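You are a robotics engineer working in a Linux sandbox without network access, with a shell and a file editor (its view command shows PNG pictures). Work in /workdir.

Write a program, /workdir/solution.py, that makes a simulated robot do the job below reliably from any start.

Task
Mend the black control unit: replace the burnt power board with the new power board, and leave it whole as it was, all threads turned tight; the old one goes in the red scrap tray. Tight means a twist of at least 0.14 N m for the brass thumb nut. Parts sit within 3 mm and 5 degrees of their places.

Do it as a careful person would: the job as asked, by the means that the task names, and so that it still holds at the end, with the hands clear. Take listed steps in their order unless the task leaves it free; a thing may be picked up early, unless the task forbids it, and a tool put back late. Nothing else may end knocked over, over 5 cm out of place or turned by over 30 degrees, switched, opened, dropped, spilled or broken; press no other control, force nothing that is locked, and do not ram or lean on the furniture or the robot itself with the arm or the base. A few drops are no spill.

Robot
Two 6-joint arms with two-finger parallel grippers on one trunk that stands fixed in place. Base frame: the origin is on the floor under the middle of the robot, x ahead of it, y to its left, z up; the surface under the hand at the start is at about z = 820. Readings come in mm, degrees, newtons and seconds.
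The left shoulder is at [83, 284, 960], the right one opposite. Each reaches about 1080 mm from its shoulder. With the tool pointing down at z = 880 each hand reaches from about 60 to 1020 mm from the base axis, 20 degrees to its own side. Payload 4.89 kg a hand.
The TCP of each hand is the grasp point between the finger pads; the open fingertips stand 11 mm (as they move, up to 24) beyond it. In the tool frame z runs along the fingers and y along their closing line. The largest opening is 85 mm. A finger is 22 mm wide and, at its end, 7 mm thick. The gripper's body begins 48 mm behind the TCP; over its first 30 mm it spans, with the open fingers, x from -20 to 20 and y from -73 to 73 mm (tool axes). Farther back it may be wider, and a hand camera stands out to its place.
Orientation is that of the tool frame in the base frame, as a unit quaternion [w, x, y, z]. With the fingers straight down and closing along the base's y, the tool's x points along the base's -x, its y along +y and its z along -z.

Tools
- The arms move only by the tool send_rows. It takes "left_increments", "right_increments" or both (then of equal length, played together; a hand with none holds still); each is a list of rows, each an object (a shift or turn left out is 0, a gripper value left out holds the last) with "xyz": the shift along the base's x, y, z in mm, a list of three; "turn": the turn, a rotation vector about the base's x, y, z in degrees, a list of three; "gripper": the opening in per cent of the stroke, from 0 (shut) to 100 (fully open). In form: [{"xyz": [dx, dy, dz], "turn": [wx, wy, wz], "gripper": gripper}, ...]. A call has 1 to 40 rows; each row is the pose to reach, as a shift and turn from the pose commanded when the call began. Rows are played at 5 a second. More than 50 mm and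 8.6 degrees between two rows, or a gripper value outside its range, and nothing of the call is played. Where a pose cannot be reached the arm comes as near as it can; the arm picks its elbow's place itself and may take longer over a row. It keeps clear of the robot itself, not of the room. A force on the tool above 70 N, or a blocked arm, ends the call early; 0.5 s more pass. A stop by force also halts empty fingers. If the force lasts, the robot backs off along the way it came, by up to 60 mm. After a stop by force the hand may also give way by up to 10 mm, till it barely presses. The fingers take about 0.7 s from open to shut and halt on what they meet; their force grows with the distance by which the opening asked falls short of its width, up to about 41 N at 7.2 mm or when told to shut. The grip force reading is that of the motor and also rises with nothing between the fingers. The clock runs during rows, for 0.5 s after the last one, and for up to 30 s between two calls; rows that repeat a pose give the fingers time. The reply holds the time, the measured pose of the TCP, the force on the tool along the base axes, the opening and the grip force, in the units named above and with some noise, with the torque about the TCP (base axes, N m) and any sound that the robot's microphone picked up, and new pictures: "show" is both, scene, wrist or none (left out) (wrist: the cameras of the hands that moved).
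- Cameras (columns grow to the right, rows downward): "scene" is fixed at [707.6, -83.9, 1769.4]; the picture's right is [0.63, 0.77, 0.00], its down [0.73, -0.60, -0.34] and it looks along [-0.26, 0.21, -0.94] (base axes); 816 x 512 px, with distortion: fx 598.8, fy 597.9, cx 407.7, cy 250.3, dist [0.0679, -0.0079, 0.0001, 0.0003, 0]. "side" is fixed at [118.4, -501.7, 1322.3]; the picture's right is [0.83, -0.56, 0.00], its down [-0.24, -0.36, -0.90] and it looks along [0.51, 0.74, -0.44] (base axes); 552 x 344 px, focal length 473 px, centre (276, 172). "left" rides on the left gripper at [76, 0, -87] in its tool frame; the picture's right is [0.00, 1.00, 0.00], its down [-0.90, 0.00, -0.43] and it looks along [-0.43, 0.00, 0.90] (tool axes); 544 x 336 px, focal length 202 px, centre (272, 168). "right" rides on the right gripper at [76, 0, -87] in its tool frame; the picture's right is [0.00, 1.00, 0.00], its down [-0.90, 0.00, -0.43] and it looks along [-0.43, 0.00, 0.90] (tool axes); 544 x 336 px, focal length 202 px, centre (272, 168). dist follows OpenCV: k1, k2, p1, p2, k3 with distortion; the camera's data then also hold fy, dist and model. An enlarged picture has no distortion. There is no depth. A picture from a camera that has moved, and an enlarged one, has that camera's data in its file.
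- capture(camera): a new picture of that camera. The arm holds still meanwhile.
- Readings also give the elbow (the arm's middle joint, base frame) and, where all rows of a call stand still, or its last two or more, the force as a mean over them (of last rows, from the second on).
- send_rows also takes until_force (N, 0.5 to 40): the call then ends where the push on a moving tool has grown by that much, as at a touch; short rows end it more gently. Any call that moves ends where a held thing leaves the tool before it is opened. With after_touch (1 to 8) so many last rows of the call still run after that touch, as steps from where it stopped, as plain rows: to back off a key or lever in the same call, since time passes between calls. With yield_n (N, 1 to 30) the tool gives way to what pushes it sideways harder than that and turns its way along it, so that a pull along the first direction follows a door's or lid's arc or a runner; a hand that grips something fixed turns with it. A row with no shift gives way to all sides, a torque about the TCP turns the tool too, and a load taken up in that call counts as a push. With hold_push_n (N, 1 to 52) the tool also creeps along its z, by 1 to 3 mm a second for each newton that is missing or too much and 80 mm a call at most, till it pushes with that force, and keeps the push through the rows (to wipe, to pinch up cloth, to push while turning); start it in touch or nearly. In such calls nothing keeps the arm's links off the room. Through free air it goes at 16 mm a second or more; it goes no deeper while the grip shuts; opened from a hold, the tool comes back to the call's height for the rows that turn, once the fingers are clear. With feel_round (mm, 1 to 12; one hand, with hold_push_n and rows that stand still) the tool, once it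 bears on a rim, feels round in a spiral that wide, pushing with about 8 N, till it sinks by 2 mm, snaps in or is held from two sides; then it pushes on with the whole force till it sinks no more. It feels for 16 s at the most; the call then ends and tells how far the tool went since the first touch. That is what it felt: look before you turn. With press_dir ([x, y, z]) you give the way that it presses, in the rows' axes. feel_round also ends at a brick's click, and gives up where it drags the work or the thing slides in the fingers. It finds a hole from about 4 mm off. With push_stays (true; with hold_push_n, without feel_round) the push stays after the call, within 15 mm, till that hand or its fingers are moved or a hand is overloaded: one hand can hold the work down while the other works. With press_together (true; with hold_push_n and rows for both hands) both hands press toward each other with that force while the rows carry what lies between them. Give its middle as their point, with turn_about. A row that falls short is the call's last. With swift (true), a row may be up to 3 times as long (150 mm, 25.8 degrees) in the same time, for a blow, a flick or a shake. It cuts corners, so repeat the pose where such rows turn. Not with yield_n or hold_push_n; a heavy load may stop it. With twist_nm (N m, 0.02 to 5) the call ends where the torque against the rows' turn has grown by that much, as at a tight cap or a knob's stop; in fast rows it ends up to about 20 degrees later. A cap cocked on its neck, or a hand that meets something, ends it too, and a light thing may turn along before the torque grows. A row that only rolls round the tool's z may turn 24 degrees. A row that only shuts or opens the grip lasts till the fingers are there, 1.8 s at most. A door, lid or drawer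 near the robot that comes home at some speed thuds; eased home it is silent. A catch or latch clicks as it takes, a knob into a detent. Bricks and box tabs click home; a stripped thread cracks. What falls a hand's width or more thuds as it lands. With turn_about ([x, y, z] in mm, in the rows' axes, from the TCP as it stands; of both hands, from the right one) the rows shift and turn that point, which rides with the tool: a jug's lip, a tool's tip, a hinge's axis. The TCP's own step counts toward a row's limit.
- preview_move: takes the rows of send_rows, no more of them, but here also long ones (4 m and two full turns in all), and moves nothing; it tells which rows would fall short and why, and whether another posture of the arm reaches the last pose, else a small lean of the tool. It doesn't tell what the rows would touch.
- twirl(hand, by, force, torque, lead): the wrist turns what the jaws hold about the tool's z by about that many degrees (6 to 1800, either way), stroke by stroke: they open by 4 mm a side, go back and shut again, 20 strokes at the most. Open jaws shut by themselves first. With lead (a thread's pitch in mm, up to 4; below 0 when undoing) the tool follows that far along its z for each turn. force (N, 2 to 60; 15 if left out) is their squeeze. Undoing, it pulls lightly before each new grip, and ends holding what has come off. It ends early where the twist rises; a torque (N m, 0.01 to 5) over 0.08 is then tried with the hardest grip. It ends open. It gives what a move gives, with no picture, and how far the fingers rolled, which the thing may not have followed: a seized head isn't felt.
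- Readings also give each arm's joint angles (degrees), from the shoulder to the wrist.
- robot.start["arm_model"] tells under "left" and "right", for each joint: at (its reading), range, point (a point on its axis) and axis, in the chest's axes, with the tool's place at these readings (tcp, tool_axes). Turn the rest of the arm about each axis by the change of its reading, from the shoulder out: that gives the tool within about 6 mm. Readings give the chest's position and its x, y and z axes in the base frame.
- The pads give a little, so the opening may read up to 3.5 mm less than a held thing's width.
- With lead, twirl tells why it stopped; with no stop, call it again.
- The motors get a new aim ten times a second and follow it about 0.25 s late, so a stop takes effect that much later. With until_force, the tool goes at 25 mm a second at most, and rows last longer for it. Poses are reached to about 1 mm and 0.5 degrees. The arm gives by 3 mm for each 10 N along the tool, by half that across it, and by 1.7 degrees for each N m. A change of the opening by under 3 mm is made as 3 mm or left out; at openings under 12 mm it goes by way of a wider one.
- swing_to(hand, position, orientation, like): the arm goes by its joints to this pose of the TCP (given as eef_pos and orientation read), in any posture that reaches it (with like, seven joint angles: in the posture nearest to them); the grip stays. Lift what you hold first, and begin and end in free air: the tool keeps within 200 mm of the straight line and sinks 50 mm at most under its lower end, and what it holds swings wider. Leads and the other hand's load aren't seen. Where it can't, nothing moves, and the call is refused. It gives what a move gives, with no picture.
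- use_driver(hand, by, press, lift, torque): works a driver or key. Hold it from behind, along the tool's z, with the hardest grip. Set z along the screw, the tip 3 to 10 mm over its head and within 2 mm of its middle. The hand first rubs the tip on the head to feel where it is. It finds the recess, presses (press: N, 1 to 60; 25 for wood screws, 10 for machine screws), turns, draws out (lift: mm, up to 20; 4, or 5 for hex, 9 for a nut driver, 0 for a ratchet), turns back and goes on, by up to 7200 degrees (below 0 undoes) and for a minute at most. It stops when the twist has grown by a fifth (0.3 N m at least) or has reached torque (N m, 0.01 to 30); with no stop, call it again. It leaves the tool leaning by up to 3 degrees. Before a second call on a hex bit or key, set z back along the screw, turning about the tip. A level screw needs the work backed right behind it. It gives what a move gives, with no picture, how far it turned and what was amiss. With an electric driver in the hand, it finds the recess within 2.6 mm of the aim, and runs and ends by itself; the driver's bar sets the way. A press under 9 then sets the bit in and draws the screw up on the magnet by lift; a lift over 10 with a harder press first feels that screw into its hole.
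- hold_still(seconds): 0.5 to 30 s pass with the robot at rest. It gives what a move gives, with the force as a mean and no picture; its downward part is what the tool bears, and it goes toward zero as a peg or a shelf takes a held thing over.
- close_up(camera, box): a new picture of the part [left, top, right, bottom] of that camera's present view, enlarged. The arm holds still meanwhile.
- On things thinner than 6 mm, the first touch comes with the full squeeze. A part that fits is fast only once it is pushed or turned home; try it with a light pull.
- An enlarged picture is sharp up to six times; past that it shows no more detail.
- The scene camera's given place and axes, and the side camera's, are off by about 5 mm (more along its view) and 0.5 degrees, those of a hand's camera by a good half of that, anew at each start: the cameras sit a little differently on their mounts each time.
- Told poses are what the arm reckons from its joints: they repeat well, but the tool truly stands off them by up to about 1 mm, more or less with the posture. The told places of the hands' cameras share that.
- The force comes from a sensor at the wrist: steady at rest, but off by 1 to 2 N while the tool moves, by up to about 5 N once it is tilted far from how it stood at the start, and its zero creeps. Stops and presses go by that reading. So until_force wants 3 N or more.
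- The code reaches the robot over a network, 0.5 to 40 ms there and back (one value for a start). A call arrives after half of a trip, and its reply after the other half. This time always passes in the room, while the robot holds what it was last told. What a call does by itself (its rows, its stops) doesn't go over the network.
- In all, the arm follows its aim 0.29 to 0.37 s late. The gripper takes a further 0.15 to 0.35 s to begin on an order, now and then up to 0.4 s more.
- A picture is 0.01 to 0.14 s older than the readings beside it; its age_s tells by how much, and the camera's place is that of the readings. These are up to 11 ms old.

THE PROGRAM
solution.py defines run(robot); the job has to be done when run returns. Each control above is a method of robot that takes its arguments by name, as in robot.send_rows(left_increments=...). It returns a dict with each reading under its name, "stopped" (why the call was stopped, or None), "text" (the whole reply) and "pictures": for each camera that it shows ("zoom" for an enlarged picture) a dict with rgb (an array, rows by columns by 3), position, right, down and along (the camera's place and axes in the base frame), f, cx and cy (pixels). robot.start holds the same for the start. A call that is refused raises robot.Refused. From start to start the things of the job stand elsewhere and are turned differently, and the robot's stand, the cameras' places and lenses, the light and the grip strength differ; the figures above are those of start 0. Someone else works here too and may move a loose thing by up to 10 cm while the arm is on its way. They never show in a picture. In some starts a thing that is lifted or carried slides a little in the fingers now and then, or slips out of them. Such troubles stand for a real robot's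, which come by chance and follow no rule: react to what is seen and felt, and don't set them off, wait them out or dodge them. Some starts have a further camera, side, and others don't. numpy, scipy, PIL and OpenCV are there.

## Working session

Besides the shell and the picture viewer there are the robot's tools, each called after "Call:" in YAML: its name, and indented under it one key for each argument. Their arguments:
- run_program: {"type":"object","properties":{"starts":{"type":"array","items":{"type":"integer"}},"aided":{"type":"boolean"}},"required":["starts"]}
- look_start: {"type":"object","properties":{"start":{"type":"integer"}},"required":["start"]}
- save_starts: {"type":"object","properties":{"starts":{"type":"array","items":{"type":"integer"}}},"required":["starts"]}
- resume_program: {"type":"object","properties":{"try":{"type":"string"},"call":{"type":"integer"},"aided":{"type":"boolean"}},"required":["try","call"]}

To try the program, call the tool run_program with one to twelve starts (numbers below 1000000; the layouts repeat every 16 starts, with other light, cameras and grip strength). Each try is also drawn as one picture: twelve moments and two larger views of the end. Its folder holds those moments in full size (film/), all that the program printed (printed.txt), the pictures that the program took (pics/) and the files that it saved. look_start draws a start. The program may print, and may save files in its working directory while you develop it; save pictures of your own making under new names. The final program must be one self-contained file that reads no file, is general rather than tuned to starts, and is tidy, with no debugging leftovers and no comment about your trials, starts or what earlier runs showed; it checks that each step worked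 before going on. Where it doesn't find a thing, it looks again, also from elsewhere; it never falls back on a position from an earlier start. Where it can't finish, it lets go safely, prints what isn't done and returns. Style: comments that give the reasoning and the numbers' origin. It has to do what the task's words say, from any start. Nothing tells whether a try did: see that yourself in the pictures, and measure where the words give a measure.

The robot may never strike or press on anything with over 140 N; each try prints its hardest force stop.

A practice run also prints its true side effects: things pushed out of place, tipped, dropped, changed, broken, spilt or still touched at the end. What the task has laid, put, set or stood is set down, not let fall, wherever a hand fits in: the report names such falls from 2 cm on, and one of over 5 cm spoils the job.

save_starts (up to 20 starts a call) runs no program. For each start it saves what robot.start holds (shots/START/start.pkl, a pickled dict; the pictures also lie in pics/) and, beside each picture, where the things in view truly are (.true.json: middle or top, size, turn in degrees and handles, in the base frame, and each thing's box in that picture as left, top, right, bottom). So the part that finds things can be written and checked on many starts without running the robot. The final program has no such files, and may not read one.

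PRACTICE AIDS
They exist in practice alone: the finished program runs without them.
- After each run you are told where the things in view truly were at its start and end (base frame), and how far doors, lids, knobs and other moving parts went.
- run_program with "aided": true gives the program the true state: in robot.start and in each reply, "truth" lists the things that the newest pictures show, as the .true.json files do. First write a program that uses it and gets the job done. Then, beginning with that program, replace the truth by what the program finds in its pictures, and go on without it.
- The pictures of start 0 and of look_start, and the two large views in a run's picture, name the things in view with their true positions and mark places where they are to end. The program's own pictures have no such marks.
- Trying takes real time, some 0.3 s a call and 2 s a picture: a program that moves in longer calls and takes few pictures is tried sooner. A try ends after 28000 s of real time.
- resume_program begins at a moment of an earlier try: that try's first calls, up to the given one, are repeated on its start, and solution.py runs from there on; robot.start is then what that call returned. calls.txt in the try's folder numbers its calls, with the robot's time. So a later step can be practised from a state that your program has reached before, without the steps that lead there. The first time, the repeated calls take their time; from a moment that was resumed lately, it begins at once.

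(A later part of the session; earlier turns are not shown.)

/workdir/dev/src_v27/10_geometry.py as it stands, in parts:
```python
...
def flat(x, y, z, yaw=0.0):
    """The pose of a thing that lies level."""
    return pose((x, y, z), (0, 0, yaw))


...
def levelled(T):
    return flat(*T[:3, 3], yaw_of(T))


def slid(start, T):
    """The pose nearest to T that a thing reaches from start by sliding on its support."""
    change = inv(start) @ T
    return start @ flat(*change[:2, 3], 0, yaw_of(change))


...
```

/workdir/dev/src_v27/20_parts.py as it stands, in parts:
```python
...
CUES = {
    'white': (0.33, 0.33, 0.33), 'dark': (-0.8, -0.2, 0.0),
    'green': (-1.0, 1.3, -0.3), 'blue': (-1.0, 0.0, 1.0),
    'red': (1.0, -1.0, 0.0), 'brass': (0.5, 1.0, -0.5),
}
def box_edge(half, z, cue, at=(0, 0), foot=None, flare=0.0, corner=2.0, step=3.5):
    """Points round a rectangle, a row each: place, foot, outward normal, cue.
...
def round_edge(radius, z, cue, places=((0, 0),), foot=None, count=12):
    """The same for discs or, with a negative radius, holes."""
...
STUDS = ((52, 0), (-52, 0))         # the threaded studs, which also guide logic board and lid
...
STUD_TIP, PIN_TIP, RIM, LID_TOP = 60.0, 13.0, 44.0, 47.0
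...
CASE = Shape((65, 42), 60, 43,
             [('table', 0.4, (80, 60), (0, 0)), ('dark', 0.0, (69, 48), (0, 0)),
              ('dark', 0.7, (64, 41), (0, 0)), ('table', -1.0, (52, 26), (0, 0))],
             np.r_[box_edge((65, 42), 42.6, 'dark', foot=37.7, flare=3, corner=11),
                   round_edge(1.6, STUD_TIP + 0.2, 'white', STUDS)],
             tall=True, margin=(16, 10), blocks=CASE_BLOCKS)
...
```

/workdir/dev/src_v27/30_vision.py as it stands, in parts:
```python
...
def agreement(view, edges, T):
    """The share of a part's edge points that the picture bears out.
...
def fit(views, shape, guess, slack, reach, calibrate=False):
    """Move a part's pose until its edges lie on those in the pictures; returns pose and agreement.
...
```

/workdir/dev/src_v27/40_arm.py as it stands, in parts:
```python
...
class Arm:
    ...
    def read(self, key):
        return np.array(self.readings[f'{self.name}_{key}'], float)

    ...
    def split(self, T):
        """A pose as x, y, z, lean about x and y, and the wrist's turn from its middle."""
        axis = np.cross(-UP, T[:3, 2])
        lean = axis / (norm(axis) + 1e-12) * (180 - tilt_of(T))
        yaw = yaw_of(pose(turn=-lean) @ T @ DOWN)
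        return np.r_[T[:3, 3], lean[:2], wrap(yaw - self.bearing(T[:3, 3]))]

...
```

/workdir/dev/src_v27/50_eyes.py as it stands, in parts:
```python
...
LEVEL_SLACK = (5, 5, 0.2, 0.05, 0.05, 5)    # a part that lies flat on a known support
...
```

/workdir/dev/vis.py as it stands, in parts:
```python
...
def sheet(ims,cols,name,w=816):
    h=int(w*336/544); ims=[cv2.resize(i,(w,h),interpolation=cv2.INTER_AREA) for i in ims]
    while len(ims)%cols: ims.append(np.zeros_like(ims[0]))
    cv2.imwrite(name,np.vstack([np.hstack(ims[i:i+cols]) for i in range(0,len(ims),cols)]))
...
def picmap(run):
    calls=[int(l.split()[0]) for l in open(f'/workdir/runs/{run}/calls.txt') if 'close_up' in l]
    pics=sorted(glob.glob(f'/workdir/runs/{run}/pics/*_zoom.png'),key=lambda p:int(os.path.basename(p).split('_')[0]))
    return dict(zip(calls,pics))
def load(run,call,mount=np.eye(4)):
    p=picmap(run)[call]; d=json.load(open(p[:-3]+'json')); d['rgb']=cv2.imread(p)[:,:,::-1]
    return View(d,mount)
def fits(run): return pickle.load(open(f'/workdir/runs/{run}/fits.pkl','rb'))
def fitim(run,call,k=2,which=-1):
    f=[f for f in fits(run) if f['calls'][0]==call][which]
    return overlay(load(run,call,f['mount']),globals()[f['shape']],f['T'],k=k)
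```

```bash
cd /workdir; sed -n 310,365p runs/027_start103/log.txt | cut -c1-230; echo; sed -n 299,335p runs/027_start111/log.txt | cut -c1-230
```

```text
STEP 274 fit_loose lid
275 t481.1 r find.travel.move n2 [ 694.  -156.6  931.9    0.2   -0.    60.5] e [-0.  -0.7 -0.1] 0.28 F [ 0.1  0.7 -0.2] Mz -0.02 w 85.2  
      fit 276 find_case.find.confirm CASE q 0.81 [ 692.98 -155.82  820.09 -108.56   -0.     -0.01] d [ 0.23 -1.04  0.09 -0.11 -0.   -0.01]
277 t482.9 r find.travel.move n5 [ 544.8 -127.7  932.2    0.2    0.2  117.6] e [-0.6 -0.7  0.2] 0.49 F [0.8 0.8 0.1] Mz -0.02 w 85.2  
      fit 278 fetch.find.confirm LID q 0.98 [ 545.45 -126.9   819.8   -45.47   -0.     -0.03] d [-0.09  0.1  -0.2  -0.02 -0.   -0.03]
279 t485.0 r grasp.straddle.move n2 [ 544.9 -127.7  932.2    0.1    0.3  117.6] e [-0.6 -0.8  0.2] 0.56 F [0.7 0.8 0.3] Mz -0.02 w 31.7  
280 t488.7 r grasp.straddle.feel n15 [ 545.2 -127.8  871.1    0.1    0.3  117.6] e [-0.3 -0.9  0.1] 0.56 F [-0.2  0.7  0.5] Mz 0.0 w 31.7  
281 t491.0 r grasp.straddle.feel n8 [ 545.1 -127.7  853.     0.1    0.3  117.6] e [-0.4 -0.8  0. ] 0.56 F [ 0.4  0.5 -0.2] Mz -0.01 w 31.7  
282 t492.7 r grasp.clasp.set_fingers n2 [ 545.1 -127.7  853.1    0.1    0.3  117.6] e [-0.4 -0.8  0.1] 0.56 F [-0.2  0.8  0.5] Mz 0.02 w 20.4  
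      fit 283 grasp.clasp.seeming_grip LID q 0.76 [ 545.12 -127.39  819.97  -45.44   -0.04   -0.14] d [ 0.73 -0.25  0.27  0.1  -0.07 -0.05]
      slide lid fetch.grasp.g 0.51 [ 0.72  0.25 -0.27] [-0.07  0.05 -0.1 ]
284 t494.6 r fetch.lift.draw n6 [ 545.3 -127.8  858.8    0.1    0.3  117.6] e [-0.2 -0.9 -0.2] 0.56 F [ 0.4  0.  -1.7] Mz -0.02 w 20.4  
285 t496.5 r fetch.lift.move n6 [ 545.  -128.   888.8    0.1    0.3  117.6] e [-0.5 -1.1 -0.2] 0.56 F [ 0.   0.6 -1.3] Mz -0.02 w 20.4  
286 t497.8 r lift.rise.move n3 [ 545.3 -128.   932.2    0.1    0.3  117.6] e [-0.2 -1.1  0.2] 0.56 F [ 0.5  0.7 -1.9] Mz -0.01 w 20.4  
287 t499.9 r carry.travel.move n7 [ 692.6 -156.7  932.1    0.5   -0.2   60.5] e [-0.3 -0.6  0.1] 0.31 F [-0.1  0.7 -1.4] Mz -0.01 w 20.4  
      fit 288 insert.carry.seeming_grip LID q 0.58 [ 692.22 -155.89  898.9  -108.46    0.15    0.11] d [-0.04 -0.04 -0.07 -0.    0.   -0.05]
      slide lid insert.carry.g 0.04 [-0.04  0.03  0.07] [0.   0.05 0.  ]
289 t501.0 r g.lower.move n2 [ 692.5 -156.6  932.1    0.5   -0.2   60.6] e [-0.4 -0.5  0.1] 0.29 F [-0.1  0.8 -1.4] Mz -0.02 w 20.4  
290 t502.5 r g.lower.feel n4 [ 692.4 -156.7  921.9    0.5   -0.2   60.6] e [-0.5 -0.6 -0.2] 0.29 F [ 0.1  0.4 -1.3] Mz -0.01 w 20.4  
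291 t503.6 r lower.settle.move n2 [ 692.9 -156.6  918.1    0.5   -0.2   60.6] e [-0.  -0.5  0. ] 0.29 F [ 0.7  0.8 -1.3] Mz 0.0 w 20.4  
292 t504.7 r lower.settle.move n2 [ 692.9 -156.5  917.7    0.4    0.3   60.5] e [-0.  -0.4 -0.4] 0.24 F [ 0.1  1.  -1.1] Mz -0.01 w 20.4  
293 t505.8 r lower.settle.move n2 [ 692.5 -155.3  918.4    0.4    0.3   60.4] e [-0.4  0.8  0.3] 0.24 F [ 0.7  0.6 -1.3] Mz 0.0 w 20.4  
294 t509.1 r g.lower.feel n17 [ 692.4 -155.7  896.6    0.4    0.3   60.5] e [-0.5  0.4  8.5] 0.24 F [0.2 0.5 0.6] Mz 0.01 w 20.4 stopped in row 14 (right hand): the force on the tool change 
      lower lid 2.5
295 t526.4 r persist.fit_loose.insert n5 [ 690.2 -154.5  893.     0.1   -0.1   60.4] e [-2.2  1.2 -3.6] 0.48 F [-2.2 -2.4  4.9] Mz 0.02 w 20.4  the right tool went since the first touch: [-2.1, 1.1, -3.5]
296 t528.7 r leave_seated.release.set_fingers n2 [ 690.3 -154.6  893.     0.1    0.1   60.4] e [ 0.1 -0.1  0. ] 0.16 F [-0.7  0.6 -0.2] Mz -0.01 w 31.7  
297 t530.0 r release.rise.move n3 [ 690.1 -153.4  929.6    0.1   -0.1   60.3] e [-0.1  1.1 -2.4] 0.0 F [-0.3  0.5 -0.8] Mz -0.02 w 31.7  
298 t531.1 r release.rise.move n2 [ 690.4 -154.4  931.7    0.1   -0.1   60.4] e [ 0.2  0.1 -0.3] 0.0 F [-0.3  0.4 -0.9] Mz -0.02 w 31.7  
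299 t533.2 r leave_seated.travel.move n2 [ 690.4 -154.4  931.7    0.1   -0.1   60.4] e [ 0.2  0.1 -0.3] 0.0 F [-0.2  0.4 -0.9] Mz -0.02 w 85.2  
      fit 300 fit_loose.leave_seated.confirm LID q 0.65 [ 689.86 -154.43  860.89 -108.6    -0.01   -0.02] d [-0.32 -3.4  -0.11 -0.03 -0.01 -0.02]
SETBACK 300 the lid does not lie in its place
301 t534.7 r find.travel.move n4 [ 690.1 -154.4  979.7    0.1   -0.1    0. ] e [ 0.2  0.  -0.3] 0.17 F [ 0.4  1.4 -0.7] Mz -0.02 w 85.2  
      fit 302 locate.find.confirm LID q 0.76 [ 689.9  -154.5   861.15 -108.58   -0.02   -0.01] d [ 0.05  0.06  0.15  0.02 -0.02 -0.01]
303 t535.9 r circle.travel.move n2 [ 690.1 -154.7  969.5    0.1   -0.1    0.2] e [ 0.2 -0.2 -0.5] 0.23 F [-0.4  0.6 -0.1] Mz 0.01 w 85.2  
      fit 304 g.locate.confirm LID q 0.77 [ 689.75 -154.53  861.25 -108.58   -0.01   -0.01] d [ 0.07 -0.13  0.25 -0.01 -0.01 -0.01]
307 t538.2 r circle.travel.move n7 [ 690.  -154.7  969.5   -0.1    0.4  120.3] e [ 0.1 -0.2 -0.5] 0.51 F [ 0.1  0.9 -0.9] Mz 0.0 w 85.2  
      fit 308 g.locate.confirm LID q 0.72 [ 689.98 -154.66  861.21 -108.67    0.      0.  ] d [ 0.05  0.26  0.21 -0.09  0.    0.  ]
311 t541.4 r circle.travel.move n12 [ 690.1 -154.7  969.9   -0.    -0.2 -120.1] e [ 0.2 -0.2 -0.1] 0.19 F [0.  0.9 0. ] Mz 0.0 w 85.2  
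      fit 312 g.locate.confirm LID q 0.75 [ 689.97 -154.25  861.19 -108.49   -0.01    0.  ] d [-0.38 -0.14  0.19  0.18 -0.01  0.  ]
      locate lid [ 689.9  -154.49  860.52 -108.49    0.      0.  ] sits False
      parking lid right [ 559. -111.  820. -120.    0.    0.]
315 t542.7 r find.travel.move n2 [ 690.  -154.3  931.1   -0.    -0.2 -119.9] e [ 0.1  0.2 -0.9] 0.19 F [-0.1  0.1  0.3] Mz 0.0 w 85.2  
      fit 316 fetch.find.confirm LID q 0.68 [ 689.71 -154.56  860.8  -108.56   -0.     -0.01] d [ 0.13 -0.15  0.28 -0.06 -0.   -0.01]
317 t544.5 r grasp.straddle.move n2 [ 690.1 -154.4  931.4   -0.    -0.2 -119.9] e [ 0.4  0.2 -0.6] 0.23 F [0.  0.5 0.3] Mz -0.01 w 31.9  
318 t546.6 r grasp.straddle.feel n7 [ 690.1 -154.6  911.    -0.    -0.2 -119.9] e [ 0.4 -0.  -0.5] 0.23 F [-0.5  0.4  0.8] Mz 0.0 w 31.9  
319 t548.9 r grasp.straddle.feel n8 [ 689.7 -154.6  893.2   -0.    -0.2 -119.9] e [-0.  -0.  -0.3] 0.23 F [0.  0.9 0. ] Mz 0.0 w 31.9  
320 t550.6 r grasp.clasp.set_fingers n2 [ 689.8 -154.6  893.3   -0.    -0.2 -119.9] e [ 0.1 -0.  -0.2] 0.23 F [0.2 0.7 0.1] Mz 0.0 w 20.4  
      fit 321 grasp.clasp.seeming_grip LID q 0.52 [ 690.03 -153.16  861.47 -108.51    0.49   -0.33] d [-1.13  0.26  1.15  0.02  0.35 -0.31]
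      fit 321 grasp.clasp.seeming_grip LID q 0.52 [ 690.03 -153.16  861.47 -108.51    0.49   -0.33] d [-1.13  0.26  1.15  0.02  0.35 -0.31]
      slide lid fetch.grasp.g 0.39 [ 1.13  0.27 -1.15] [-0.35 -0.31 -0.02]
322 t552.6 r fetch.lift.draw n6 [ 690.2 -154.4  898.5   -0.    -0.2 -119.9] e [ 0.5  0.2 -1. ] 0.23 F [ 0.   0.6 -1.6] Mz -0.03 w 20.4  
323 t554.5 r fetch.lift.move n6 [ 690.  -154.4  929.2   -0.    -0.2 -119.9] e [ 0.3  0.2 -0.3] 0.23 F [-0.2  0.4 -1.5] Mz -0.01 w 20.4  
      parking lid right [ 559. -111.  820. -120.    0.    0.]
324 t556.4 r carry.travel.move n6 [ 559.1 -111.2  931.5   -0.1   -0.5 -138.1] e [ 0.2 -0.2 -0.5] 0.41 F [ 0.7  0.2 -1.9] Mz -0.01 w 20.4  
      fit 325 set_down.carry.seeming_grip LID q 0.74 [ 558.86 -111.2   898.8  -119.84    0.49    0.3 ] d [ 1.44 -0.12 -0.63 -0.12 -0.27  0.45]
      slide lid set_down.carry.g 0.90 [-1.45 -0.13  0.62] [0.27 0.45 0.12]

STEP 266 fit_loose lid
267 t492.0 r find.travel.move n2 [700.8 -77.2 932.1   0.1  -0.1  10.2] e [ 0.7 -0.   0.1] 0.26 F [ 0.4 -0.2 -0.3] Mz 0.01 w 85.3  
      fit 268 find_case.find.confirm CASE q 0.82 [700.61 -77.44 820.2   27.95  -0.    -0.01] d [ 0.33 -0.46  0.2  -0.02 -0.   -0.01]
269 t493.8 r find.travel.move n5 [ 764.  -201.2  932.     0.5   -0.1    8.1] e [-0.2 -0.1  0. ] 0.52 F [0.4 0.2 0.4] Mz 0.01 w 85.3  
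      fit 270 fetch.find.confirm LID q 1.00 [ 764.32 -201.39  820.05   14.73    0.01   -0.  ] d [ 0.   -0.31  0.05  0.    0.01 -0.  ]
271 t495.7 r grasp.straddle.move n2 [ 764.1 -201.1  932.1    0.4   -0.1    8.3] e [-0.2  0.3  0.1] 0.49 F [0.2 0.  0.4] Mz 0.01 w 32.0  
272 t499.4 r grasp.straddle.feel n15 [ 764.8 -201.7  870.8    0.4   -0.1    8.3] e [ 0.5 -0.3 -0.2] 0.49 F [0.6 0.4 0. ] Mz 0.03 w 32.0  
273 t501.7 r grasp.straddle.feel n8 [ 764.5 -201.3  853.2    0.4   -0.1    8.3] e [0.2 0.1 0.2] 0.49 F [0.1 0.  0.4] Mz 0.03 w 32.0  
274 t503.2 r grasp.clasp.set_fingers n2 [ 764.5 -201.4  853.3    0.5   -0.1    8.2] e [ 0.2 -0.   0.3] 0.52 F [ 0.4 -0.3  0.7] Mz 0.03 w 20.4  
      fit 275 grasp.clasp.seeming_grip LID q 0.74 [ 764.33 -201.72  819.99   14.77   -0.02    0.15] d [-0.21  0.06  0.07  0.03  0.05  0.18]
      slide lid fetch.grasp.g 0.13 [ 0.2   0.06 -0.07] [-0.05  0.18 -0.02]
276 t505.2 r fetch.lift.draw n6 [ 764.6 -201.6  858.8    0.4   -0.2    8.3] e [ 0.3 -0.2 -0.2] 0.53 F [ 0.6  0.1 -1.1] Mz -0.01 w 20.4  
277 t507.1 r fetch.lift.move n6 [ 764.7 -201.4  889.1    0.4   -0.2    8.3] e [ 0.4 -0.   0.1] 0.53 F [ 0.6  0.1 -1.5] Mz 0.01 w 20.4  
278 t508.4 r lift.rise.move n3 [ 764.8 -201.6  931.9    0.4   -0.2    8.3] e [ 0.5 -0.2 -0.1] 0.53 F [ 0.4 -0.1 -1.4] Mz 0.0 w 20.4  
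279 t510.3 r carry.travel.move n6 [700.9 -77.4 931.6   0.6  -0.1  10.7] e [ 0.1  0.1 -0.4] 0.21 F [ 0.8 -0.1 -1.1] Mz 0.01 w 20.4  
      fit 280 insert.carry.seeming_grip LID q 0.45 [700.11 -78.13 894.21  28.02   0.42  -0.73] d [-0.55  0.09 -3.94  0.01  0.33 -0.68]
      fit 280 insert.carry.seeming_grip LID q 0.44 [700.07 -78.15 894.22  28.02   0.44  -0.75] d [-0.59  0.09 -3.94  0.01  0.35 -0.71]
281 t511.5 r g.lower.move n2 [701.  -77.5 931.5   0.6  -0.1  10.7] e [ 0.2  0.  -0.5] 0.21 F [ 1.  -0.3 -1. ] Mz 0.01 w 20.4  
282 t513.0 r g.lower.feel n4 [701.  -77.8 922.3   0.6  -0.1  10.8] e [ 0.2 -0.3  0. ] 0.21 F [ 0.7  0.6 -1. ] Mz 0.02 w 20.4  
283 t514.1 r lower.settle.move n2 [701.2 -78.  917.8   0.6  -0.1  10.8] e [ 0.4 -0.5 -0.5] 0.21 F [ 0.3 -0.3 -1. ] Mz 0.03 w 20.4  
284 t515.2 r lower.settle.move n2 [700.4 -77.3 918.6   0.6  -0.1  10.7] e [-0.4  0.2  0.3] 0.21 F [ 0.4 -0.1 -1.4] Mz 0.02 w 20.4  
285 t516.3 r lower.settle.move n2 [700.4 -77.2 918.2   0.2   0.1  10.7] e [-0.4  0.3 -0.1] 0.26 F [ 0.4  0.  -1.2] Mz 0.01 w 20.4  
286 t519.5 r g.lower.feel n17 [700.6 -77.3 898.5   0.1   0.3  10.7] e [-0.2  0.2 10.2] 0.46 F [0.7 0.4 0.9] Mz 0.03 w 20.4 stopped in row 13 (right hand): the force on the tool change 
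      lower lid 4.2
287 t536.8 r persist.fit_loose.insert n5 [700.6 -77.  896.5   0.5  -0.   10.1] e [ 0.   0.3 -2. ] 0.76 F [0.9 1.7 7.7] Mz -0.14 w 20.4  the right tool went since the first touch: [0.4, 0.2, -1.7]
288 t539.1 r leave_seated.release.set_fingers n2 [700.6 -77.1 896.5   0.5  -0.   10.1] e [ 0.  -0.1  0. ] 0.0 F [ 0.8  0.1 -0.1] Mz 0.02 w 31.6  
289 t540.4 r release.rise.move n3 [700.1 -78.1 929.4   0.5   0.   10.6] e [-0.5 -1.1 -2.6] 0.47 F [ 0.7 -0.1 -0.1] Mz 0.0 w 31.6  
290 t541.5 r release.rise.move n2 [700.7 -77.  931.4   0.5  -0.   10.1] e [ 0.1  0.  -0.6] 0.0 F [ 0.4 -0.1 -0.5] Mz -0.01 w 31.6  
291 t543.4 r leave_seated.travel.move n2 [700.7 -77.  931.4   0.5  -0.   10.1] e [ 0.1  0.  -0.6] 0.0 F [ 0.8 -0.3 -0.5] Mz 0.0 w 85.3  
      fit 292 fit_loose.leave_seated.confirm LID q 0.67 [699.94 -77.51 861.18  27.49   0.01   0.01] d [-0.62  0.26  0.18 -0.46  0.01  0.01]
STEP 292 fit_nut first thumb nut
293 t544.5 r find.travel.move n2 [700.7 -76.9 931.4  -0.1   0.2  10.1] e [ 0.1  0.5 -0.6] 0.37 F [ 1.  -0.3 -0.5] Mz -0.01 w 85.3  
      fit 294 find_case.find.confirm UNIT q 1.00 [700.47 -77.65 819.94  27.73   0.     0.01] d [-0.22 -0.12 -0.06 -0.22  0.    0.01]
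295 t546.2 r find.travel.move n4 [818.4 -27.  931.4  -0.1   0.4  16.3] e [ 0.2  0.3 -0.6] 0.49 F [ 0.5 -0.3 -0.5] Mz 0.01 w 85.3  
      fit 296 fetch.find.confirm NUT q 0.76 [ 818.    -27.34  819.98 -145.49   -0.     -0.  ] d [ 0.14 -0.06 -0.02 -0.   -0.   -0.  ]
297 t547.9 r grasp.straddle.move n2 [818.4 -27.1 931.5  -0.1   0.4  16.3] e [ 0.4  0.2 -0.5] 0.49 F [ 0.4 -0.5 -0.2] Mz 0.02 w 32.0  
298 t551.6 r grasp.straddle.feel n15 [818.2 -26.9 868.5  -0.1   0.4  16.3] e [ 0.2  0.4 -0.5] 0.49 F [ 0.  -0.1  0.5] Mz 0.03 w 32.0  
```

```bash
cd /workdir; grep -h "seeming_grip" runs/02[3-7]_*/log.txt | grep " fit " | awk '{q=$6; if (q<0.56) print}' | cut -c7-170 | sed 's/  */ /g' | awk '{k=$2 $3 $4; if (k!=p) print; p=k}' | head -60; echo; grep -h "seeming_grip LID" runs/02[3-7]_*/log.txt | grep insert | awk '{print $6}' | sort | tr '\n' ' '
```

```text
fit 142 grasp.clasp.seeming_grip NUT q 0.25 [ 572.03 33.9 839.48 179.96 -179.58 0. ] d [ 0.02 -1.14 -3.28 -0. 0.39 -0.02]
fit 147 set_down.carry.seeming_grip NUT q 0.33 [ 666.44 32.6 924.57 105.12 -179.21 -0.01] d [-0.18 -1.03 -3.35 0. 0.78 0.73]
fit 176 grasp.clasp.seeming_grip NUT q 0.13 [ 669.08 32.5 839.06 104.95 -179.83 -0. ] d [-2.47 -0.77 -2.67 0. 0.31 0.11]
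fit 181 set_down.carry.seeming_grip NUT q 0.23 [ 664.4 42.33 923.92 105.43 -152.52 0.32] d [-3.05 -0.78 -2.62 0. 0.29 1.14]
fit 433 set_down.carry.seeming_grip NUT q 0.46 [ 676.12 35.91 907.76 -164.99 0.33 55.64] d [-0.05 0.04 -0.15 0. 0.14 -0.05]
fit 462 grasp.clasp.seeming_grip NUT q 0.51 [ 672.96 34.58 825.72 -165.69 0.14 53.46] d [ 0.52 -0.58 1.17 -0. 0.1 -0.17]
fit 124 grasp.clasp.seeming_grip NUT q 0.01 [ 541.84 -26.61 824.47 -131.36 0.36 27. ] d [-0.66 -0.52 1.09 -0. 0.14 -0.08]
fit 129 set_down.carry.seeming_grip NUT q 0.41 [ 641.65 -213.85 911.27 -149.8 -0.78 26.61] d [-1.57 1.93 2.97 0. -1.37 -0.31]
fit 160 grasp.clasp.seeming_grip NUT q 0.31 [ 637.85 -214.11 840.59 -179.93 -178.92 0. ] d [-0.31 -0.51 -4.18 -0. 1.02 -0.25]
fit 165 set_down.carry.seeming_grip NUT q 0.24 [ 637.54 -214.39 925.06 -149.79 -178.85 0.01] d [-0.42 -0.45 -3.5 -0. 1.27 0.01]
fit 194 grasp.clasp.seeming_grip NUT q 0.00 [ 638.9 -214.58 838.51 -150.03 179.92 -0. ] d [ 0.26 0.41 -1.05 -0. -0.05 0.28]
fit 199 set_down.carry.seeming_grip NUT q 0.16 [ 629.85 -218.2 923. -149.98 -153.42 0.03] d [-1.61 0.34 -1.34 0. 0.09 1.89]
fit 299 grasp.clasp.seeming_grip NUT q 0.05 [ 675.55 -128.41 838.98 179.98 179.93 -0. ] d [-1.87 0.34 -2.94 -0. -0.01 1. ]
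fit 304 set_down.carry.seeming_grip NUT q 0.23 [ 646.43 -208.26 923.04 30.38 -152.3 0.56] d [-2.56 0.37 -3.13 -0. 0.45 1.64]
fit 471 grasp.clasp.seeming_grip NUT q 0.01 [659.11 -50.79 831.91 60.95 124.17 7.8 ] d [-0.78 0.61 0.14 -0. -0.04 -0.12]
fit 476 set_down.carry.seeming_grip NUT q 0.41 [ 644.71 -204.59 914.95 37.42 126.79 8.09] d [ 0.68 -0.87 -1.61 -0. 0.08 1.68]
fit 152 grasp.clasp.seeming_grip NUT q 0.17 [ 769.71 -107.15 835.67 -179.96 179.12 -0. ] d [-0. -0.16 0.38 -0. -0.97 0.01]
fit 157 set_down.carry.seeming_grip NUT q 0.30 [799.69 -4.93 925.1 120. 177.73 -0.01] d [-0.9 -2.84 -4.68 -0. -2.18 0.22]
fit 186 grasp.clasp.seeming_grip NUT q 0.23 [ 802.23 -3.8 837.19 120.03 -179.61 -0.01] d [-0.27 -0.42 0.26 -0. 0.17 2.27]
fit 191 set_down.carry.seeming_grip NUT q 0.22 [ 797.73 5.59 920.62 120.13 -152.43 0.67] d [ 0.54 -0.19 0.3 0. 0.38 1.35]
fit 296 set_down.carry.seeming_grip NUT q 0.54 [795.58 6.35 915.25 118.25 128.24 0.1 ] d [ 0.38 0.37 -0.17 0. 0.63 -0.15]
fit 394 grasp.clasp.seeming_grip NUT q 0.14 [ 592.03 -102.24 838. -179.9 -179.04 -0. ] d [ 0.35 -1.32 -2.1 0. 0.96 0.07]
fit 399 set_down.carry.seeming_grip NUT q 0.31 [ 801.04 -2.93 923.06 120.17 -179.56 0. ] d [ 0.31 -1.09 -2.53 0. 0.46 -0.02]
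fit 428 grasp.clasp.seeming_grip NUT q 0.14 [ 802.28 -4.69 837.86 120.11 -179.91 -0. ] d [-1.41 -0.4 -0.39 0. -0.15 0.96]
fit 433 set_down.carry.seeming_grip NUT q 0.22 [ 797.56 5.2 922.48 120.53 -151.88 0.08] d [-1.14 -0.43 -0.93 0. -0.41 0.05]
fit 566 grasp.clasp.seeming_grip NUT q 0.11 [ 598.91 -20.64 838.59 179.91 -179.32 -0. ] d [ 0.62 -0.9 -2.57 0. 0.7 -0.06]
fit 571 set_down.carry.seeming_grip NUT q 0.33 [ 801.18 -3.21 921.16 120. -178.59 -0. ] d [ 0.11 -0.8 -1.21 0. 1.53 -0.02]
fit 600 grasp.clasp.seeming_grip NUT q 0.19 [ 801.62 -3.05 836.31 120.01 -179.92 -0. ] d [ 0.25 -0.41 0.68 -0. -0.14 2.34]
fit 605 set_down.carry.seeming_grip NUT q 0.16 [797.85 4.94 920.46 119.98 152.31 0.41] d [ 0.04 -0.49 0.11 -0. -0.4 1.13]
fit 135 grasp.clasp.seeming_grip LID q 0.32 [556.69 -63.54 861.27 23.51 -0.48 0.01] d [-0.73 0.66 0.38 0.02 -0.46 -0.03]
fit 139 grasp.clasp.seeming_grip LID q 0.36 [ 662.49 -101.85 861.28 -59.95 0.04 0.08] d [ 0.05 0.17 -0.06 -0.2 0.15 0.07]
fit 132 grasp.clasp.seeming_grip LID q 0.29 [698.33 -76.31 860.81 28.09 -0.21 0.27] d [ 0.45 -0.08 0.17 -0.14 -0.3 0.22]
fit 135 grasp.clasp.seeming_grip LID q 0.32 [589.89 -71.35 860.96 -19.44 -0.7 0.18] d [-0.4 -0.02 -0.2 -0.07 -0.64 0.32]
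fit 283 insert.carry.seeming_grip LID q 0.41 [588.97 -72.55 898.23 -19.59 0.23 0.43] d [ 0.1 -0.01 0.01 -0.04 0.03 0.09]
fit 133 grasp.clasp.seeming_grip LID q 0.45 [572.41 -94.82 861.48 -6.45 0.06 -0.5 ] d [-0.2 0.39 0.07 0.15 0.12 -0.46]
fit 156 grasp.clasp.seeming_grip LOGIC q 0.55 [572.42 -95.91 848.4 -6.74 -0.19 0.69] d [-1.73 -0.51 1.34 0.02 -0.14 0.72]
fit 281 insert.carry.seeming_grip LID q 0.44 [572.8 -94.17 899.35 -6.44 -0.03 0.32] d [-0.15 0.03 -0.06 0.04 -0.18 0.02]
fit 138 grasp.clasp.seeming_grip LID q 0.45 [ 694.73 -156.46 861.62 -108.47 0.2 -0.3 ] d [ 0.94 -0.08 0.57 -0.01 0.15 -0.26]
fit 321 grasp.clasp.seeming_grip LID q 0.52 [ 690.03 -153.16 861.47 -108.51 0.49 -0.33] d [-1.13 0.26 1.15 0.02 0.35 -0.31]
fit 135 grasp.clasp.seeming_grip LID q 0.47 [ 748.81 -145.77 861.24 -106.17 -0.19 0. ] d [ 0.08 -0.27 0.26 0.05 -0.24 0.02]
fit 199 grasp.clasp.seeming_grip BURNT q 0.55 [ 747.28 -144.88 824.43 -106.27 0.14 -0.15] d [ 0.37 -0.25 0.4 -0.19 0.14 -0.13]
fit 134 grasp.clasp.seeming_grip LID q 0.38 [586.77 -70.59 860.95 -16.2 -0.19 0.02] d [-0.08 -0.29 -0.12 -0.09 -0.19 -0.02]
fit 284 insert.carry.seeming_grip LID q 0.42 [584.23 -72.37 898.89 -16.17 -0.34 -0.37] d [-0.82 0.03 0.11 0.02 -0.13 -0.37]
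fit 31 grasp.clasp.seeming_grip UNIT q 0.43 [ 900.86 -167.31 822.12 -63.12 0.16 0.1 ] d [-0.76 -0.04 1.76 -0.08 0.13 0.23]
fit 35 set_down.carry.seeming_grip UNIT q 0.46 [ 873.99 -171.25 860.02 -75.12 -0. 0.34] d [-0.76 -0.05 1.74 -0.12 0.13 0.25]
fit 181 grasp.clasp.seeming_grip LID q 0.36 [ 872.05 -173.95 861.19 -75.3 0.14 0.06] d [-0.76 -0.77 0.08 -0.31 0.04 0.12]
fit 272 grasp.clasp.seeming_grip POWER q 0.46 [959.93 -21.59 820.67 5.77 0.04 0.08] d [ 0.24 -0.71 0.34 -0.29 0.04 0.12]
fit 277 set_down.carry.seeming_grip POWER q 0.45 [850.38 -20.89 899.78 0.12 0.04 0.26] d [ 0.21 -0.72 0.35 -0.26 0.03 0.14]
fit 353 insert.carry.seeming_grip LID q 0.42 [ 870.23 -174.22 898.9 -74.7 -0.1 0.07] d [-0.66 0.02 0.16 -0.02 0.03 -0.27]
fit 131 grasp.clasp.seeming_grip LID q 0.44 [700.16 -76.13 860.79 28. 0.05 0.07] d [-0.05 0.1 0.19 -0.07 0.02 0.18]
fit 280 insert.carry.seeming_grip LID q 0.45 [700.11 -78.13 894.21 28.02 0.42 -0.73] d [-0.55 0.09 -3.94 0.01 0.33 -0.68]
fit 146 grasp.clasp.seeming_grip LID q 0.33 [827.82 -78.73 861.16 -66.04 -0.02 0.02] d [-0.78 -0.53 0.28 -0.39 -0.01 0.08]
fit 314 insert.carry.seeming_grip LID q 0.44 [824.67 -77.34 899.7 -66.74 -0.01 -0.17] d [-0.01 -0.04 -0.08 -0.07 -0.03 -0.16]

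0.33 0.41 0.42 0.42 0.42 0.42 0.44 0.44 0.44 0.44 0.44 0.45 0.58 0.67 0.74 
```

```bash
cd /workdir; grep -n "STEP" runs/027_start99/log.txt; grep -E "fit .*(CASE|UNIT)" runs/027_start99/log.txt | cut -c7-170 | sed 's/  */ /g'; ls runs/027_start99; cat runs/027_start99/printed.txt | head
```

```text
1:STEP 0 survey
18:STEP 22 bring_near
22:STEP 24 calibrate
32:STEP 38 remove first thumb nut
78:STEP 80 remove second thumb nut
139:STEP 137 remove lid
168:STEP 160 remove logic board
205:STEP 192 scrap
240:STEP 221 fit_loose new power board
300:STEP 269 fit_logic
335:STEP 300 fit_loose lid
364:STEP 325 fit_nut first thumb nut
426:STEP 382 fit_nut second thumb nut
513:STEP 464 put_back
fit 3 search.sight.confirm UNIT q 0.89 [829.32 -80.53 830.35 -65.7 -0.53 0.01] d [ 1.96 0.52 10.35 -1.7 -0.53 0.01]
fit 9 survey.find.confirm UNIT q 0.82 [828.46 -76. 825.07 -65.59 0.01 0.02] d [-4.49 1.08 5.07 0.11 0.01 0.02]
fit 24 find_case.find.confirm UNIT q 0.84 [831.75 -76.89 825.47 -65.57 0. -0.06] d [ 2.17 2.62 5.47 0.02 0. -0.06]
fit 26 calibrate.find.confirm UNIT q 0.86 [832.24 -79.01 825.23 -65.6 -0.25 0.12] d [ 2.13 -0.43 5.23 -0.03 -0.25 0.12]
fit 28 persist.calibrate UNIT q 0.83 [829.42 -78.47 820.03 -65.63 -0.05 -0.02] d [-1.66 -2.35 0.03 -0.03 -0.05 -0.02] [-2.66 -1.53 4.76] [ 0.08 -0.04 0.02]
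fit 40 find_case.find.confirm UNIT q 0.84 [829.4 -78.42 820.21 -65.6 0.01 0.02] d [-0.06 0.01 0.21 0.03 0.01 0.02]
fit 48 unscrew.at_nut.confirm UNIT q 0.80 [829.71 -78.49 819.89 -65.68 -0.01 -0. ] d [ 0.19 0.25 -0.11 -0.08 -0.01 -0. ]
fit 82 find_case.find.confirm UNIT q 0.97 [828.87 -78.56 820.18 -66.37 0. 0.02] d [-0.28 -0.8 0.18 -0.69 0. 0.02]
fit 91 unscrew.at_nut.confirm UNIT q 0.57 [828.68 -78.7 820.19 -66.41 -0. 0. ] d [ 0.05 -0.23 0.19 -0.04 -0. 0. ]
fit 139 find_case.find.confirm UNIT q 0.97 [828.1 -78.5 820.14 -65.71 -0.03 0. ] d [-0.42 -0.45 0.14 0.69 -0.03 0. ]
fit 162 find_case.find.confirm CASE q 0.97 [828.49 -79.08 820.3 -65.66 -0. -0.02] d [ 0.69 0.12 0.3 0.06 -0. -0.02]
fit 194 find_case.find.confirm CASE q 0.97 [828.04 -78.54 820.18 -66.09 -0. -0. ] d [-0.68 -0.19 0.18 -0.43 -0. -0. ]
fit 224 find_case.find.confirm CASE q 0.60 [825.63 -77.1 820.48 -66.36 -0. 0.01] d [-2.29 -1.62 0.48 -0.27 -0. 0.01]
fit 271 find_case.find.confirm CASE q 0.61 [825.4 -76.93 820.17 -66.48 0. 0. ] d [-0.25 -0.14 0.17 -0.12 0. 0. ]
fit 302 find_case.find.confirm CASE q 0.62 [825.31 -77.07 820.19 -66.64 -0. 0. ] d [ 0.1 -0.14 0.19 -0.16 -0. 0. ]
fit 327 find_case.find.confirm UNIT q 1.00 [825.92 -78.69 820.28 -66.7 0. 0.02] d [ 1.73 -0.08 0.28 -0.06 0. 0.02]
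fit 350 find_case.find.confirm UNIT q 0.86 [825.78 -78.7 820.18 -66.95 -0.02 0. ] d [-0.04 -0.13 0.18 -0.25 -0.02 0. ]
fit 359 fit_nut.at_nut.confirm UNIT q 0.82 [826.31 -78.31 819.91 -67.15 -0.01 -0.01] d [-0.15 0.64 -0.09 -0.21 -0.01 -0.01]
fit 384 find_case.find.confirm UNIT q 0.81 [825.2 -78.57 820.12 -67.83 -0.01 0.01] d [-0.19 -1.13 0.12 -0.67 -0.01 0.01]
fit 408 find_case.find.confirm UNIT q 0.81 [825.42 -77.92 820.16 -67.97 -0.02 0.01] d [-0.52 0.45 0.16 -0.14 -0.02 0.01]
fit 417 fit_nut.at_nut.confirm UNIT q 0.57 [824.84 -78.44 819.77 -67.81 -0.01 -0.01] d [ 0.26 -0.74 -0.23 0.15 -0.01 -0.01]
calls.txt
film
film.png
fits.pkl
log.txt
pics
printed.txt
solution.py
```

```bash
cd /workdir; sed -n 205,208p runs/027_start99/log.txt | cut -c1-200; sed -n 240,246p runs/027_start99/log.txt | cut -c1-200; cat dev/t18.py; ls runs/027_start99/pics | head -5; grep -h "fit .*find_case.*CASE" runs/02[3-7]_*/log.txt | awk '{print $6}' | sort | tr '\n' ' '
```

```text
STEP 192 scrap
193 t387.9 r find.travel.move n5 [828.2 -78.6 931.9  -0.2   0.1  99.6] e [-0.3  0.5 -0.1] 0.24 F [ 0.2 -0.1  0.1] Mz -0.01 w 85.1  
      fit 194 find_case.find.confirm CASE q 0.97 [828.04 -78.54 820.18 -66.09  -0.    -0.  ] d [-0.68 -0.19  0.18 -0.43 -0.   -0.  ]
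195 t391.5 r travel.rest.move n15 [ 399.8 -419.6 1169.7    0.2   -0.4   -0.2] e [-0.1  0.5 -0.2] 0.43 F [0.4 0.  0. ] Mz -0.01 w 85.1  
STEP 221 fit_loose new power board
222 t433.0 l travel.rest.move n14 [ 399.6  420.1 1169.7    0.1   -0.3   -0.2] e [-0.3  0.2 -0.2] 0.37 F [-0.1  0.2  0.2] Mz 0.0 w 84.7  
223 t436.6 r find.travel.move n15 [827.7 -77.8 931.3  -0.2   0.1 -80.6] e [-0.3  0.7 -0.7] 0.4 F [0.1 0.2 0. ] Mz -0.01 w 85.1  
      fit 224 find_case.find.confirm CASE q 0.60 [825.63 -77.1  820.48 -66.36  -0.     0.01] d [-2.29 -1.62  0.48 -0.27 -0.    0.01]
      parking new power board right [ 916. -216.  820. -135.    0.    0.]
225 t438.5 r find.travel.move n6 [ 784.1  137.4  932.    10.1   -5.5 -145.9] e [-0.3  0.3  0. ] 0.6 F [0.6 0.1 0. ] Mz 0.02 w 85.1  
      fit 226 fetch.find.confirm POWER q 0.94 [ 785.38  138.16  819.89 -116.58   -0.      0.  ] d [ 1.32  0.38 -0.11  0.14 -0.    0.  ]
exec(open('/workdir/dev/vis.py').read())
run=sys.argv[1]; a,b=int(sys.argv[2]),int(sys.argv[3]); ims=[]
for c,p in picmap(run).items():
    if a<=c<=b: im=cv2.imread(p); cv2.putText(im,str(c),(5,25),0,.8,(0,0,255),2); ims.append(im)
sheet(ims[:12],4,'/workdir/dev/a.png',w=380)
000_left.json
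000_left.png
000_right.json
000_right.png
000_scene.json
0.32 0.43 0.54 0.54 0.54 0.55 0.55 0.58 0.60 0.61 0.62 0.71 0.71 0.79 0.79 0.79 0.81 0.81 0.82 0.82 0.82 0.83 0.84 0.85 0.88 0.88 0.90 0.92 0.94 0.94 0.94 0.97 0.97 0.97 0.97 0.97 0.97 0.97 0.97 0.97 0.97 0.97 0.97 0.97 0.97 0.97 0.97 0.97 0.97 0.98 1.00 
```

```bash
cd /workdir; cat dev/vis.py; grep "fit .*find_case.*CASE" runs/02[3-7]_*/log.txt | awk '$7<0.75' | cut -c6-170 | sed 's/  */ /g; s/find_case.find.confirm//'
```

```text
import glob,pickle,sys
for f in sorted(glob.glob('/workdir/dev/src/[0-3]*.py')): exec(compile(open(f).read(),f,'exec'))
np.set_printoptions(precision=2,suppress=True,linewidth=170)
def L(n): return pickle.load(open('/workdir/runs/'+n+'.pkl','rb'))
def overlay(view,shape,T,reach=1.,k=2):
    edges=clear_edges(view,shape,T)
    im=cv2.resize(view.rgb[:,:,::-1].astype(np.uint8),None,fx=k,fy=k,interpolation=cv2.INTER_CUBIC)
    m=match_edges(view,edges,T,reach); e=edge_misfit(view,m,T); tol=max(1.5,.4/view.project(T[:3,3])[1])
    for p in view.project(apply(T,m[0]))[0]: cv2.circle(im,tuple(np.int32(np.clip((p+.5)*k,-9e3,9e3))),2,(0,0,255),-1)
    for p,r in zip(m[1][m[4]],e[m[4]]): cv2.circle(im,tuple(np.int32((p+.5)*k)),2,(0,255,0) if abs(r)<tol else (255,0,255),-1)
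    return im
def sheet(ims,cols,name,w=816):
    h=int(w*336/544); ims=[cv2.resize(i,(w,h),interpolation=cv2.INTER_AREA) for i in ims]
    while len(ims)%cols: ims.append(np.zeros_like(ims[0]))
    cv2.imwrite(name,np.vstack([np.hstack(ims[i:i+cols]) for i in range(0,len(ims),cols)]))
def show(T): return np.r_[T[:3,3],yaw_of(T),turn_of(inv(levelled(T))@T)[:2]]
import json,os
def picmap(run):
    calls=[int(l.split()[0]) for l in open(f'/workdir/runs/{run}/calls.txt') if 'close_up' in l]
    pics=sorted(glob.glob(f'/workdir/runs/{run}/pics/*_zoom.png'),key=lambda p:int(os.path.basename(p).split('_')[0]))
    return dict(zip(calls,pics))
def load(run,call,mount=np.eye(4)):
    p=picmap(run)[call]; d=json.load(open(p[:-3]+'json')); d['rgb']=cv2.imread(p)[:,:,::-1]
    return View(d,mount)
def fits(run): return pickle.load(open(f'/workdir/runs/{run}/fits.pkl','rb'))
def fitim(run,call,k=2,which=-1):
    f=[f for f in fits(run) if f['calls'][0]==call][which]
    return overlay(load(run,call,f['mount']),globals()[f['shape']],f['T'],k=k)
026_start54/log.txt: fit 155  CASE q 0.55 [ 662.62 -101.01 820.23 -59.5 0. 0. ] d [-0.76 -0.45 0.23 0.25 0. 0. ]
026_start63/log.txt: fit 259  CASE q 0.32 [695.84 -76.66 819.99 29.64 -0. -0. ] d [-2.39 1.85 -0.01 1.58 -0. -0. ]
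027_start100/log.txt: fit 151  CASE q 0.71 [589.84 -71.77 820. -19.43 -0. 0. ] d [-0.31 -0.33 -0. -0.02 -0. 0. ]
027_start100/log.txt: fit 214  CASE q 0.71 [589.24 -72.34 820.2 -19.49 -0. -0. ] d [ 0.02 0.04 0.2 0.01 -0. -0. ]
027_start103/log.txt: fit 337  CASE q 0.43 [ 694.8 -154.91 819.99 -108.58 0. 0. ] d [-1.44 1.43 -0.01 -0.01 0. 0. ]
027_start105/log.txt: fit 248  CASE q 0.58 [ 748. -145.63 820.2 -106.16 0. 0.01] d [ 0.13 -0.16 0.2 -0.03 0. 0.01]
027_start106/log.txt: fit 150  CASE q 0.54 [586.86 -70.56 819.85 -16.07 -0. 0.01] d [ 0.17 -0.45 -0.15 0.02 -0. 0.01]
027_start106/log.txt: fit 187  CASE q 0.55 [586.37 -71.83 820.27 -16.09 0. -0.01] d [-0.12 -1.35 0.27 -0.02 0. -0.01]
027_start106/log.txt: fit 217  CASE q 0.54 [586.1 -71.31 820.23 -16.11 0. 0. ] d [-0.41 0.43 0.23 -0.01 0. 0. ]
027_start106/log.txt: fit 272  CASE q 0.54 [585.49 -71.73 820.01 -16.07 -0.01 -0.01] d [-0.53 -0.49 0.01 -0.04 -0.01 -0.01]
027_start99/log.txt: fit 224  CASE q 0.60 [825.63 -77.1 820.48 -66.36 -0. 0.01] d [-2.29 -1.62 0.48 -0.27 -0. 0.01]
027_start99/log.txt: fit 271  CASE q 0.61 [825.4 -76.93 820.17 -66.48 0. 0. ] d [-0.25 -0.14 0.17 -0.12 0. 0. ]
027_start99/log.txt: fit 302  CASE q 0.62 [825.31 -77.07 820.19 -66.64 -0. 0. ] d [ 0.1 -0.14 0.19 -0.16 -0. 0. ]
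```

```bash
cd /workdir/dev; cat > t20.py <<'E'
exec(open('/workdir/dev/vis.py').read())
ims=[fitim('027_start99',194),fitim('027_start99',224),fitim('027_start106',217),fitim('027_start103',337)]
sheet(ims,2,'/workdir/dev/a.png',w=800)
E
python t20.py
```

```text
(no output)
```

View /workdir/dev/a.png

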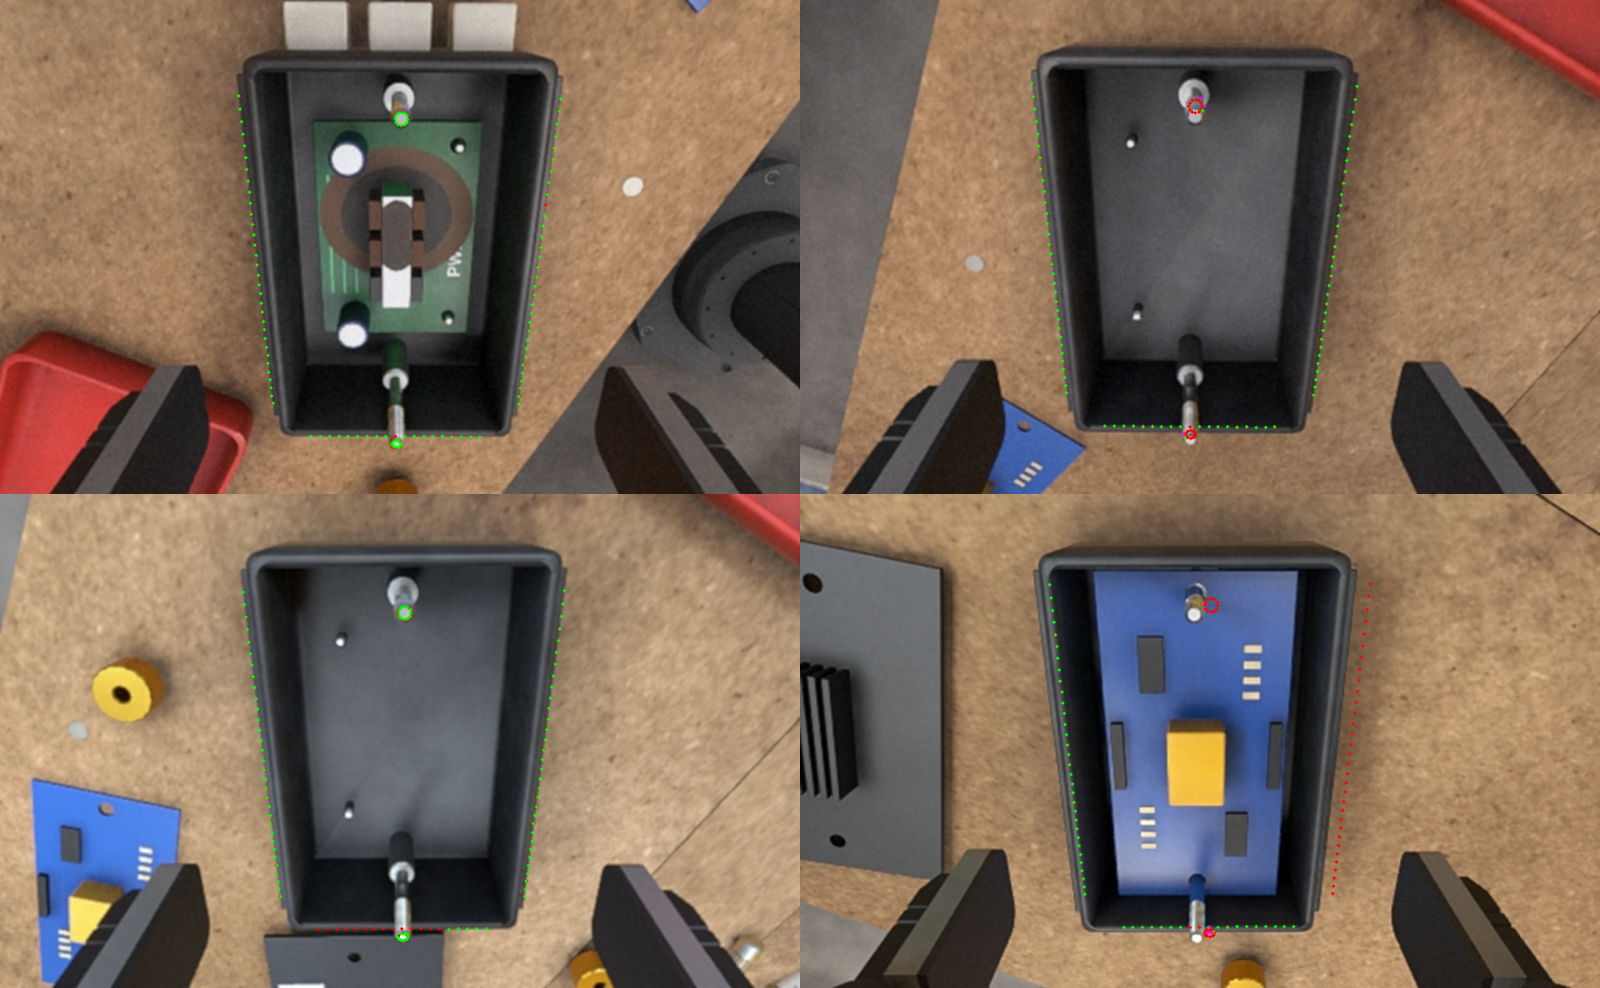

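```bash
cd /workdir/dev; nproc; cat > t21.py <<'E'
exec(open('/workdir/dev/vis.py').read())
import copy
from multiprocessing import Pool
items=[]
for d in sorted(glob.glob('/workdir/runs/02[0-7]_*')):
    run=d.split('/')[-1]
    try: F=fits(run)
    except Exception: continue
    for f in F:
        if f['shape']=='CASE' and 'find_case' in f['who'] and f['calls'][0] in picmap(run): items.append((run,f))
def variant(cue):
    CUES['x']=cue; s=copy.copy(CASE)
    s.edges=np.r_[box_edge((65, 42), 42.6, 'x', foot=37.7, flare=3, corner=11),round_edge(1.6, STUD_TIP + 0.2, 'white', STUDS)]
    return s
V={'old':CASE,'blue':variant((-1,0,1)),'mix':variant((-1.4,0,1.2)),'mix2':variant((-1.3,0,0.9)),'blue15':variant((-1.5,0,1.5))}
def job(it):
    run,f=it; v=load(run,f['calls'][0],f['mount'])
    c=[fit([v],CASE,levelled(f['T'])@flat(dx,dy,0),LEVEL_SLACK,2) for dx in(-2,0,2) for dy in (-3,0,3)]
    def studs(T): return agreement(v,CASE.edges[-24:],T)
    R,q=max(c,key=lambda r:r[1]+studs(r[0])); R=slid(f['guess'],R)
    rng=np.random.default_rng(1); out={}
    G=[R@flat(*rng.uniform(-3.5,3.5,2),0,rng.uniform(-1,1)) for _ in range(6)]
    for k,s in V.items():
        out[k]=[]
        for g in G:
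            T,qq=fit([v],s,g,LEVEL_SLACK,6); out[k].append((*(inv(R)@T)[:2,3],qq))
    return run,f['calls'][0],q,out
if __name__=='__main__':
    print(len(items))
    res=Pool(4).map(job,items); pickle.dump(res,open('t21.pkl','wb'))
    for k in V:
        a=np.array([r[3][k] for r in res]).reshape(-1,3); e=norm(a[:,:2],axis=1); ok=e<0.7
        print(k,'bad',(~ok).sum(),'of',len(e),'bad accepted',((~ok)&(a[:,2]>.5)).sum(),'good rejected',(ok&(a[:,2]<=.5)).sum(),'bias',a[ok,:2].mean(0),'sd',a[ok,:2].std(0),'q',np.percentile(a[ok,2],[0,10,50]))
E
OMP_NUM_THREADS=1 python t21.py
```

```text
2
83multiprocessing.pool.RemoteTraceback: 
"""
Traceback (most recent call last):
  File "/workdir/dev/t21.py", line 18, in job
    c=[fit([v],CASE,levelled(f['T'])@flat(dx,dy,0),LEVEL_SLACK,2) for dx in(-2,0,2) for dy in (-3,0,3)]
                                                   ^^^^^^^^^^^
NameError: name 'LEVEL_SLACK' is not defined
"""

The above exception was the direct cause of the following exception:

Traceback (most recent call last):
  File "/workdir/dev/t21.py", line 30, in <module>
    res=Pool(4).map(job,items); pickle.dump(res,open('t21.pkl','wb'))
NameError: name 'LEVEL_SLACK' is not defined
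```

```bash
cd /workdir/dev; sed -i 's/\[0-3\]\*.py/[0-5]*.py/' vis.py; sed -i 's/Pool(4)/Pool(2)/' t21.py; time OMP_NUM_THREADS=1 python t21.py
```

```text
83
old bad 298 of 498 bad accepted 208 good rejected 0 bias [0.01 0.  ] sd [0.05 0.01] q [0.54 0.79 0.93]
blue bad 8 of 498 bad accepted 6 good rejected 0 bias [-0.02  0.  ] sd [0.08 0.02] q [0.62 0.82 0.94]
mix bad 15 of 498 bad accepted 12 good rejected 0 bias [-0.01  0.  ] sd [0.08 0.01] q [0.6  0.81 0.94]
mix2 bad 34 of 498 bad accepted 34 good rejected 0 bias [-0.  0.] sd [0.07 0.01] q [0.54 0.81 0.94]
blue15 bad 8 of 498 bad accepted 6 good rejected 0 bias [-0.02  0.  ] sd [0.08 0.02] q [0.63 0.82 0.94]
real	0m52.841s
user	1m39.400s
sys	0m0.102s
```

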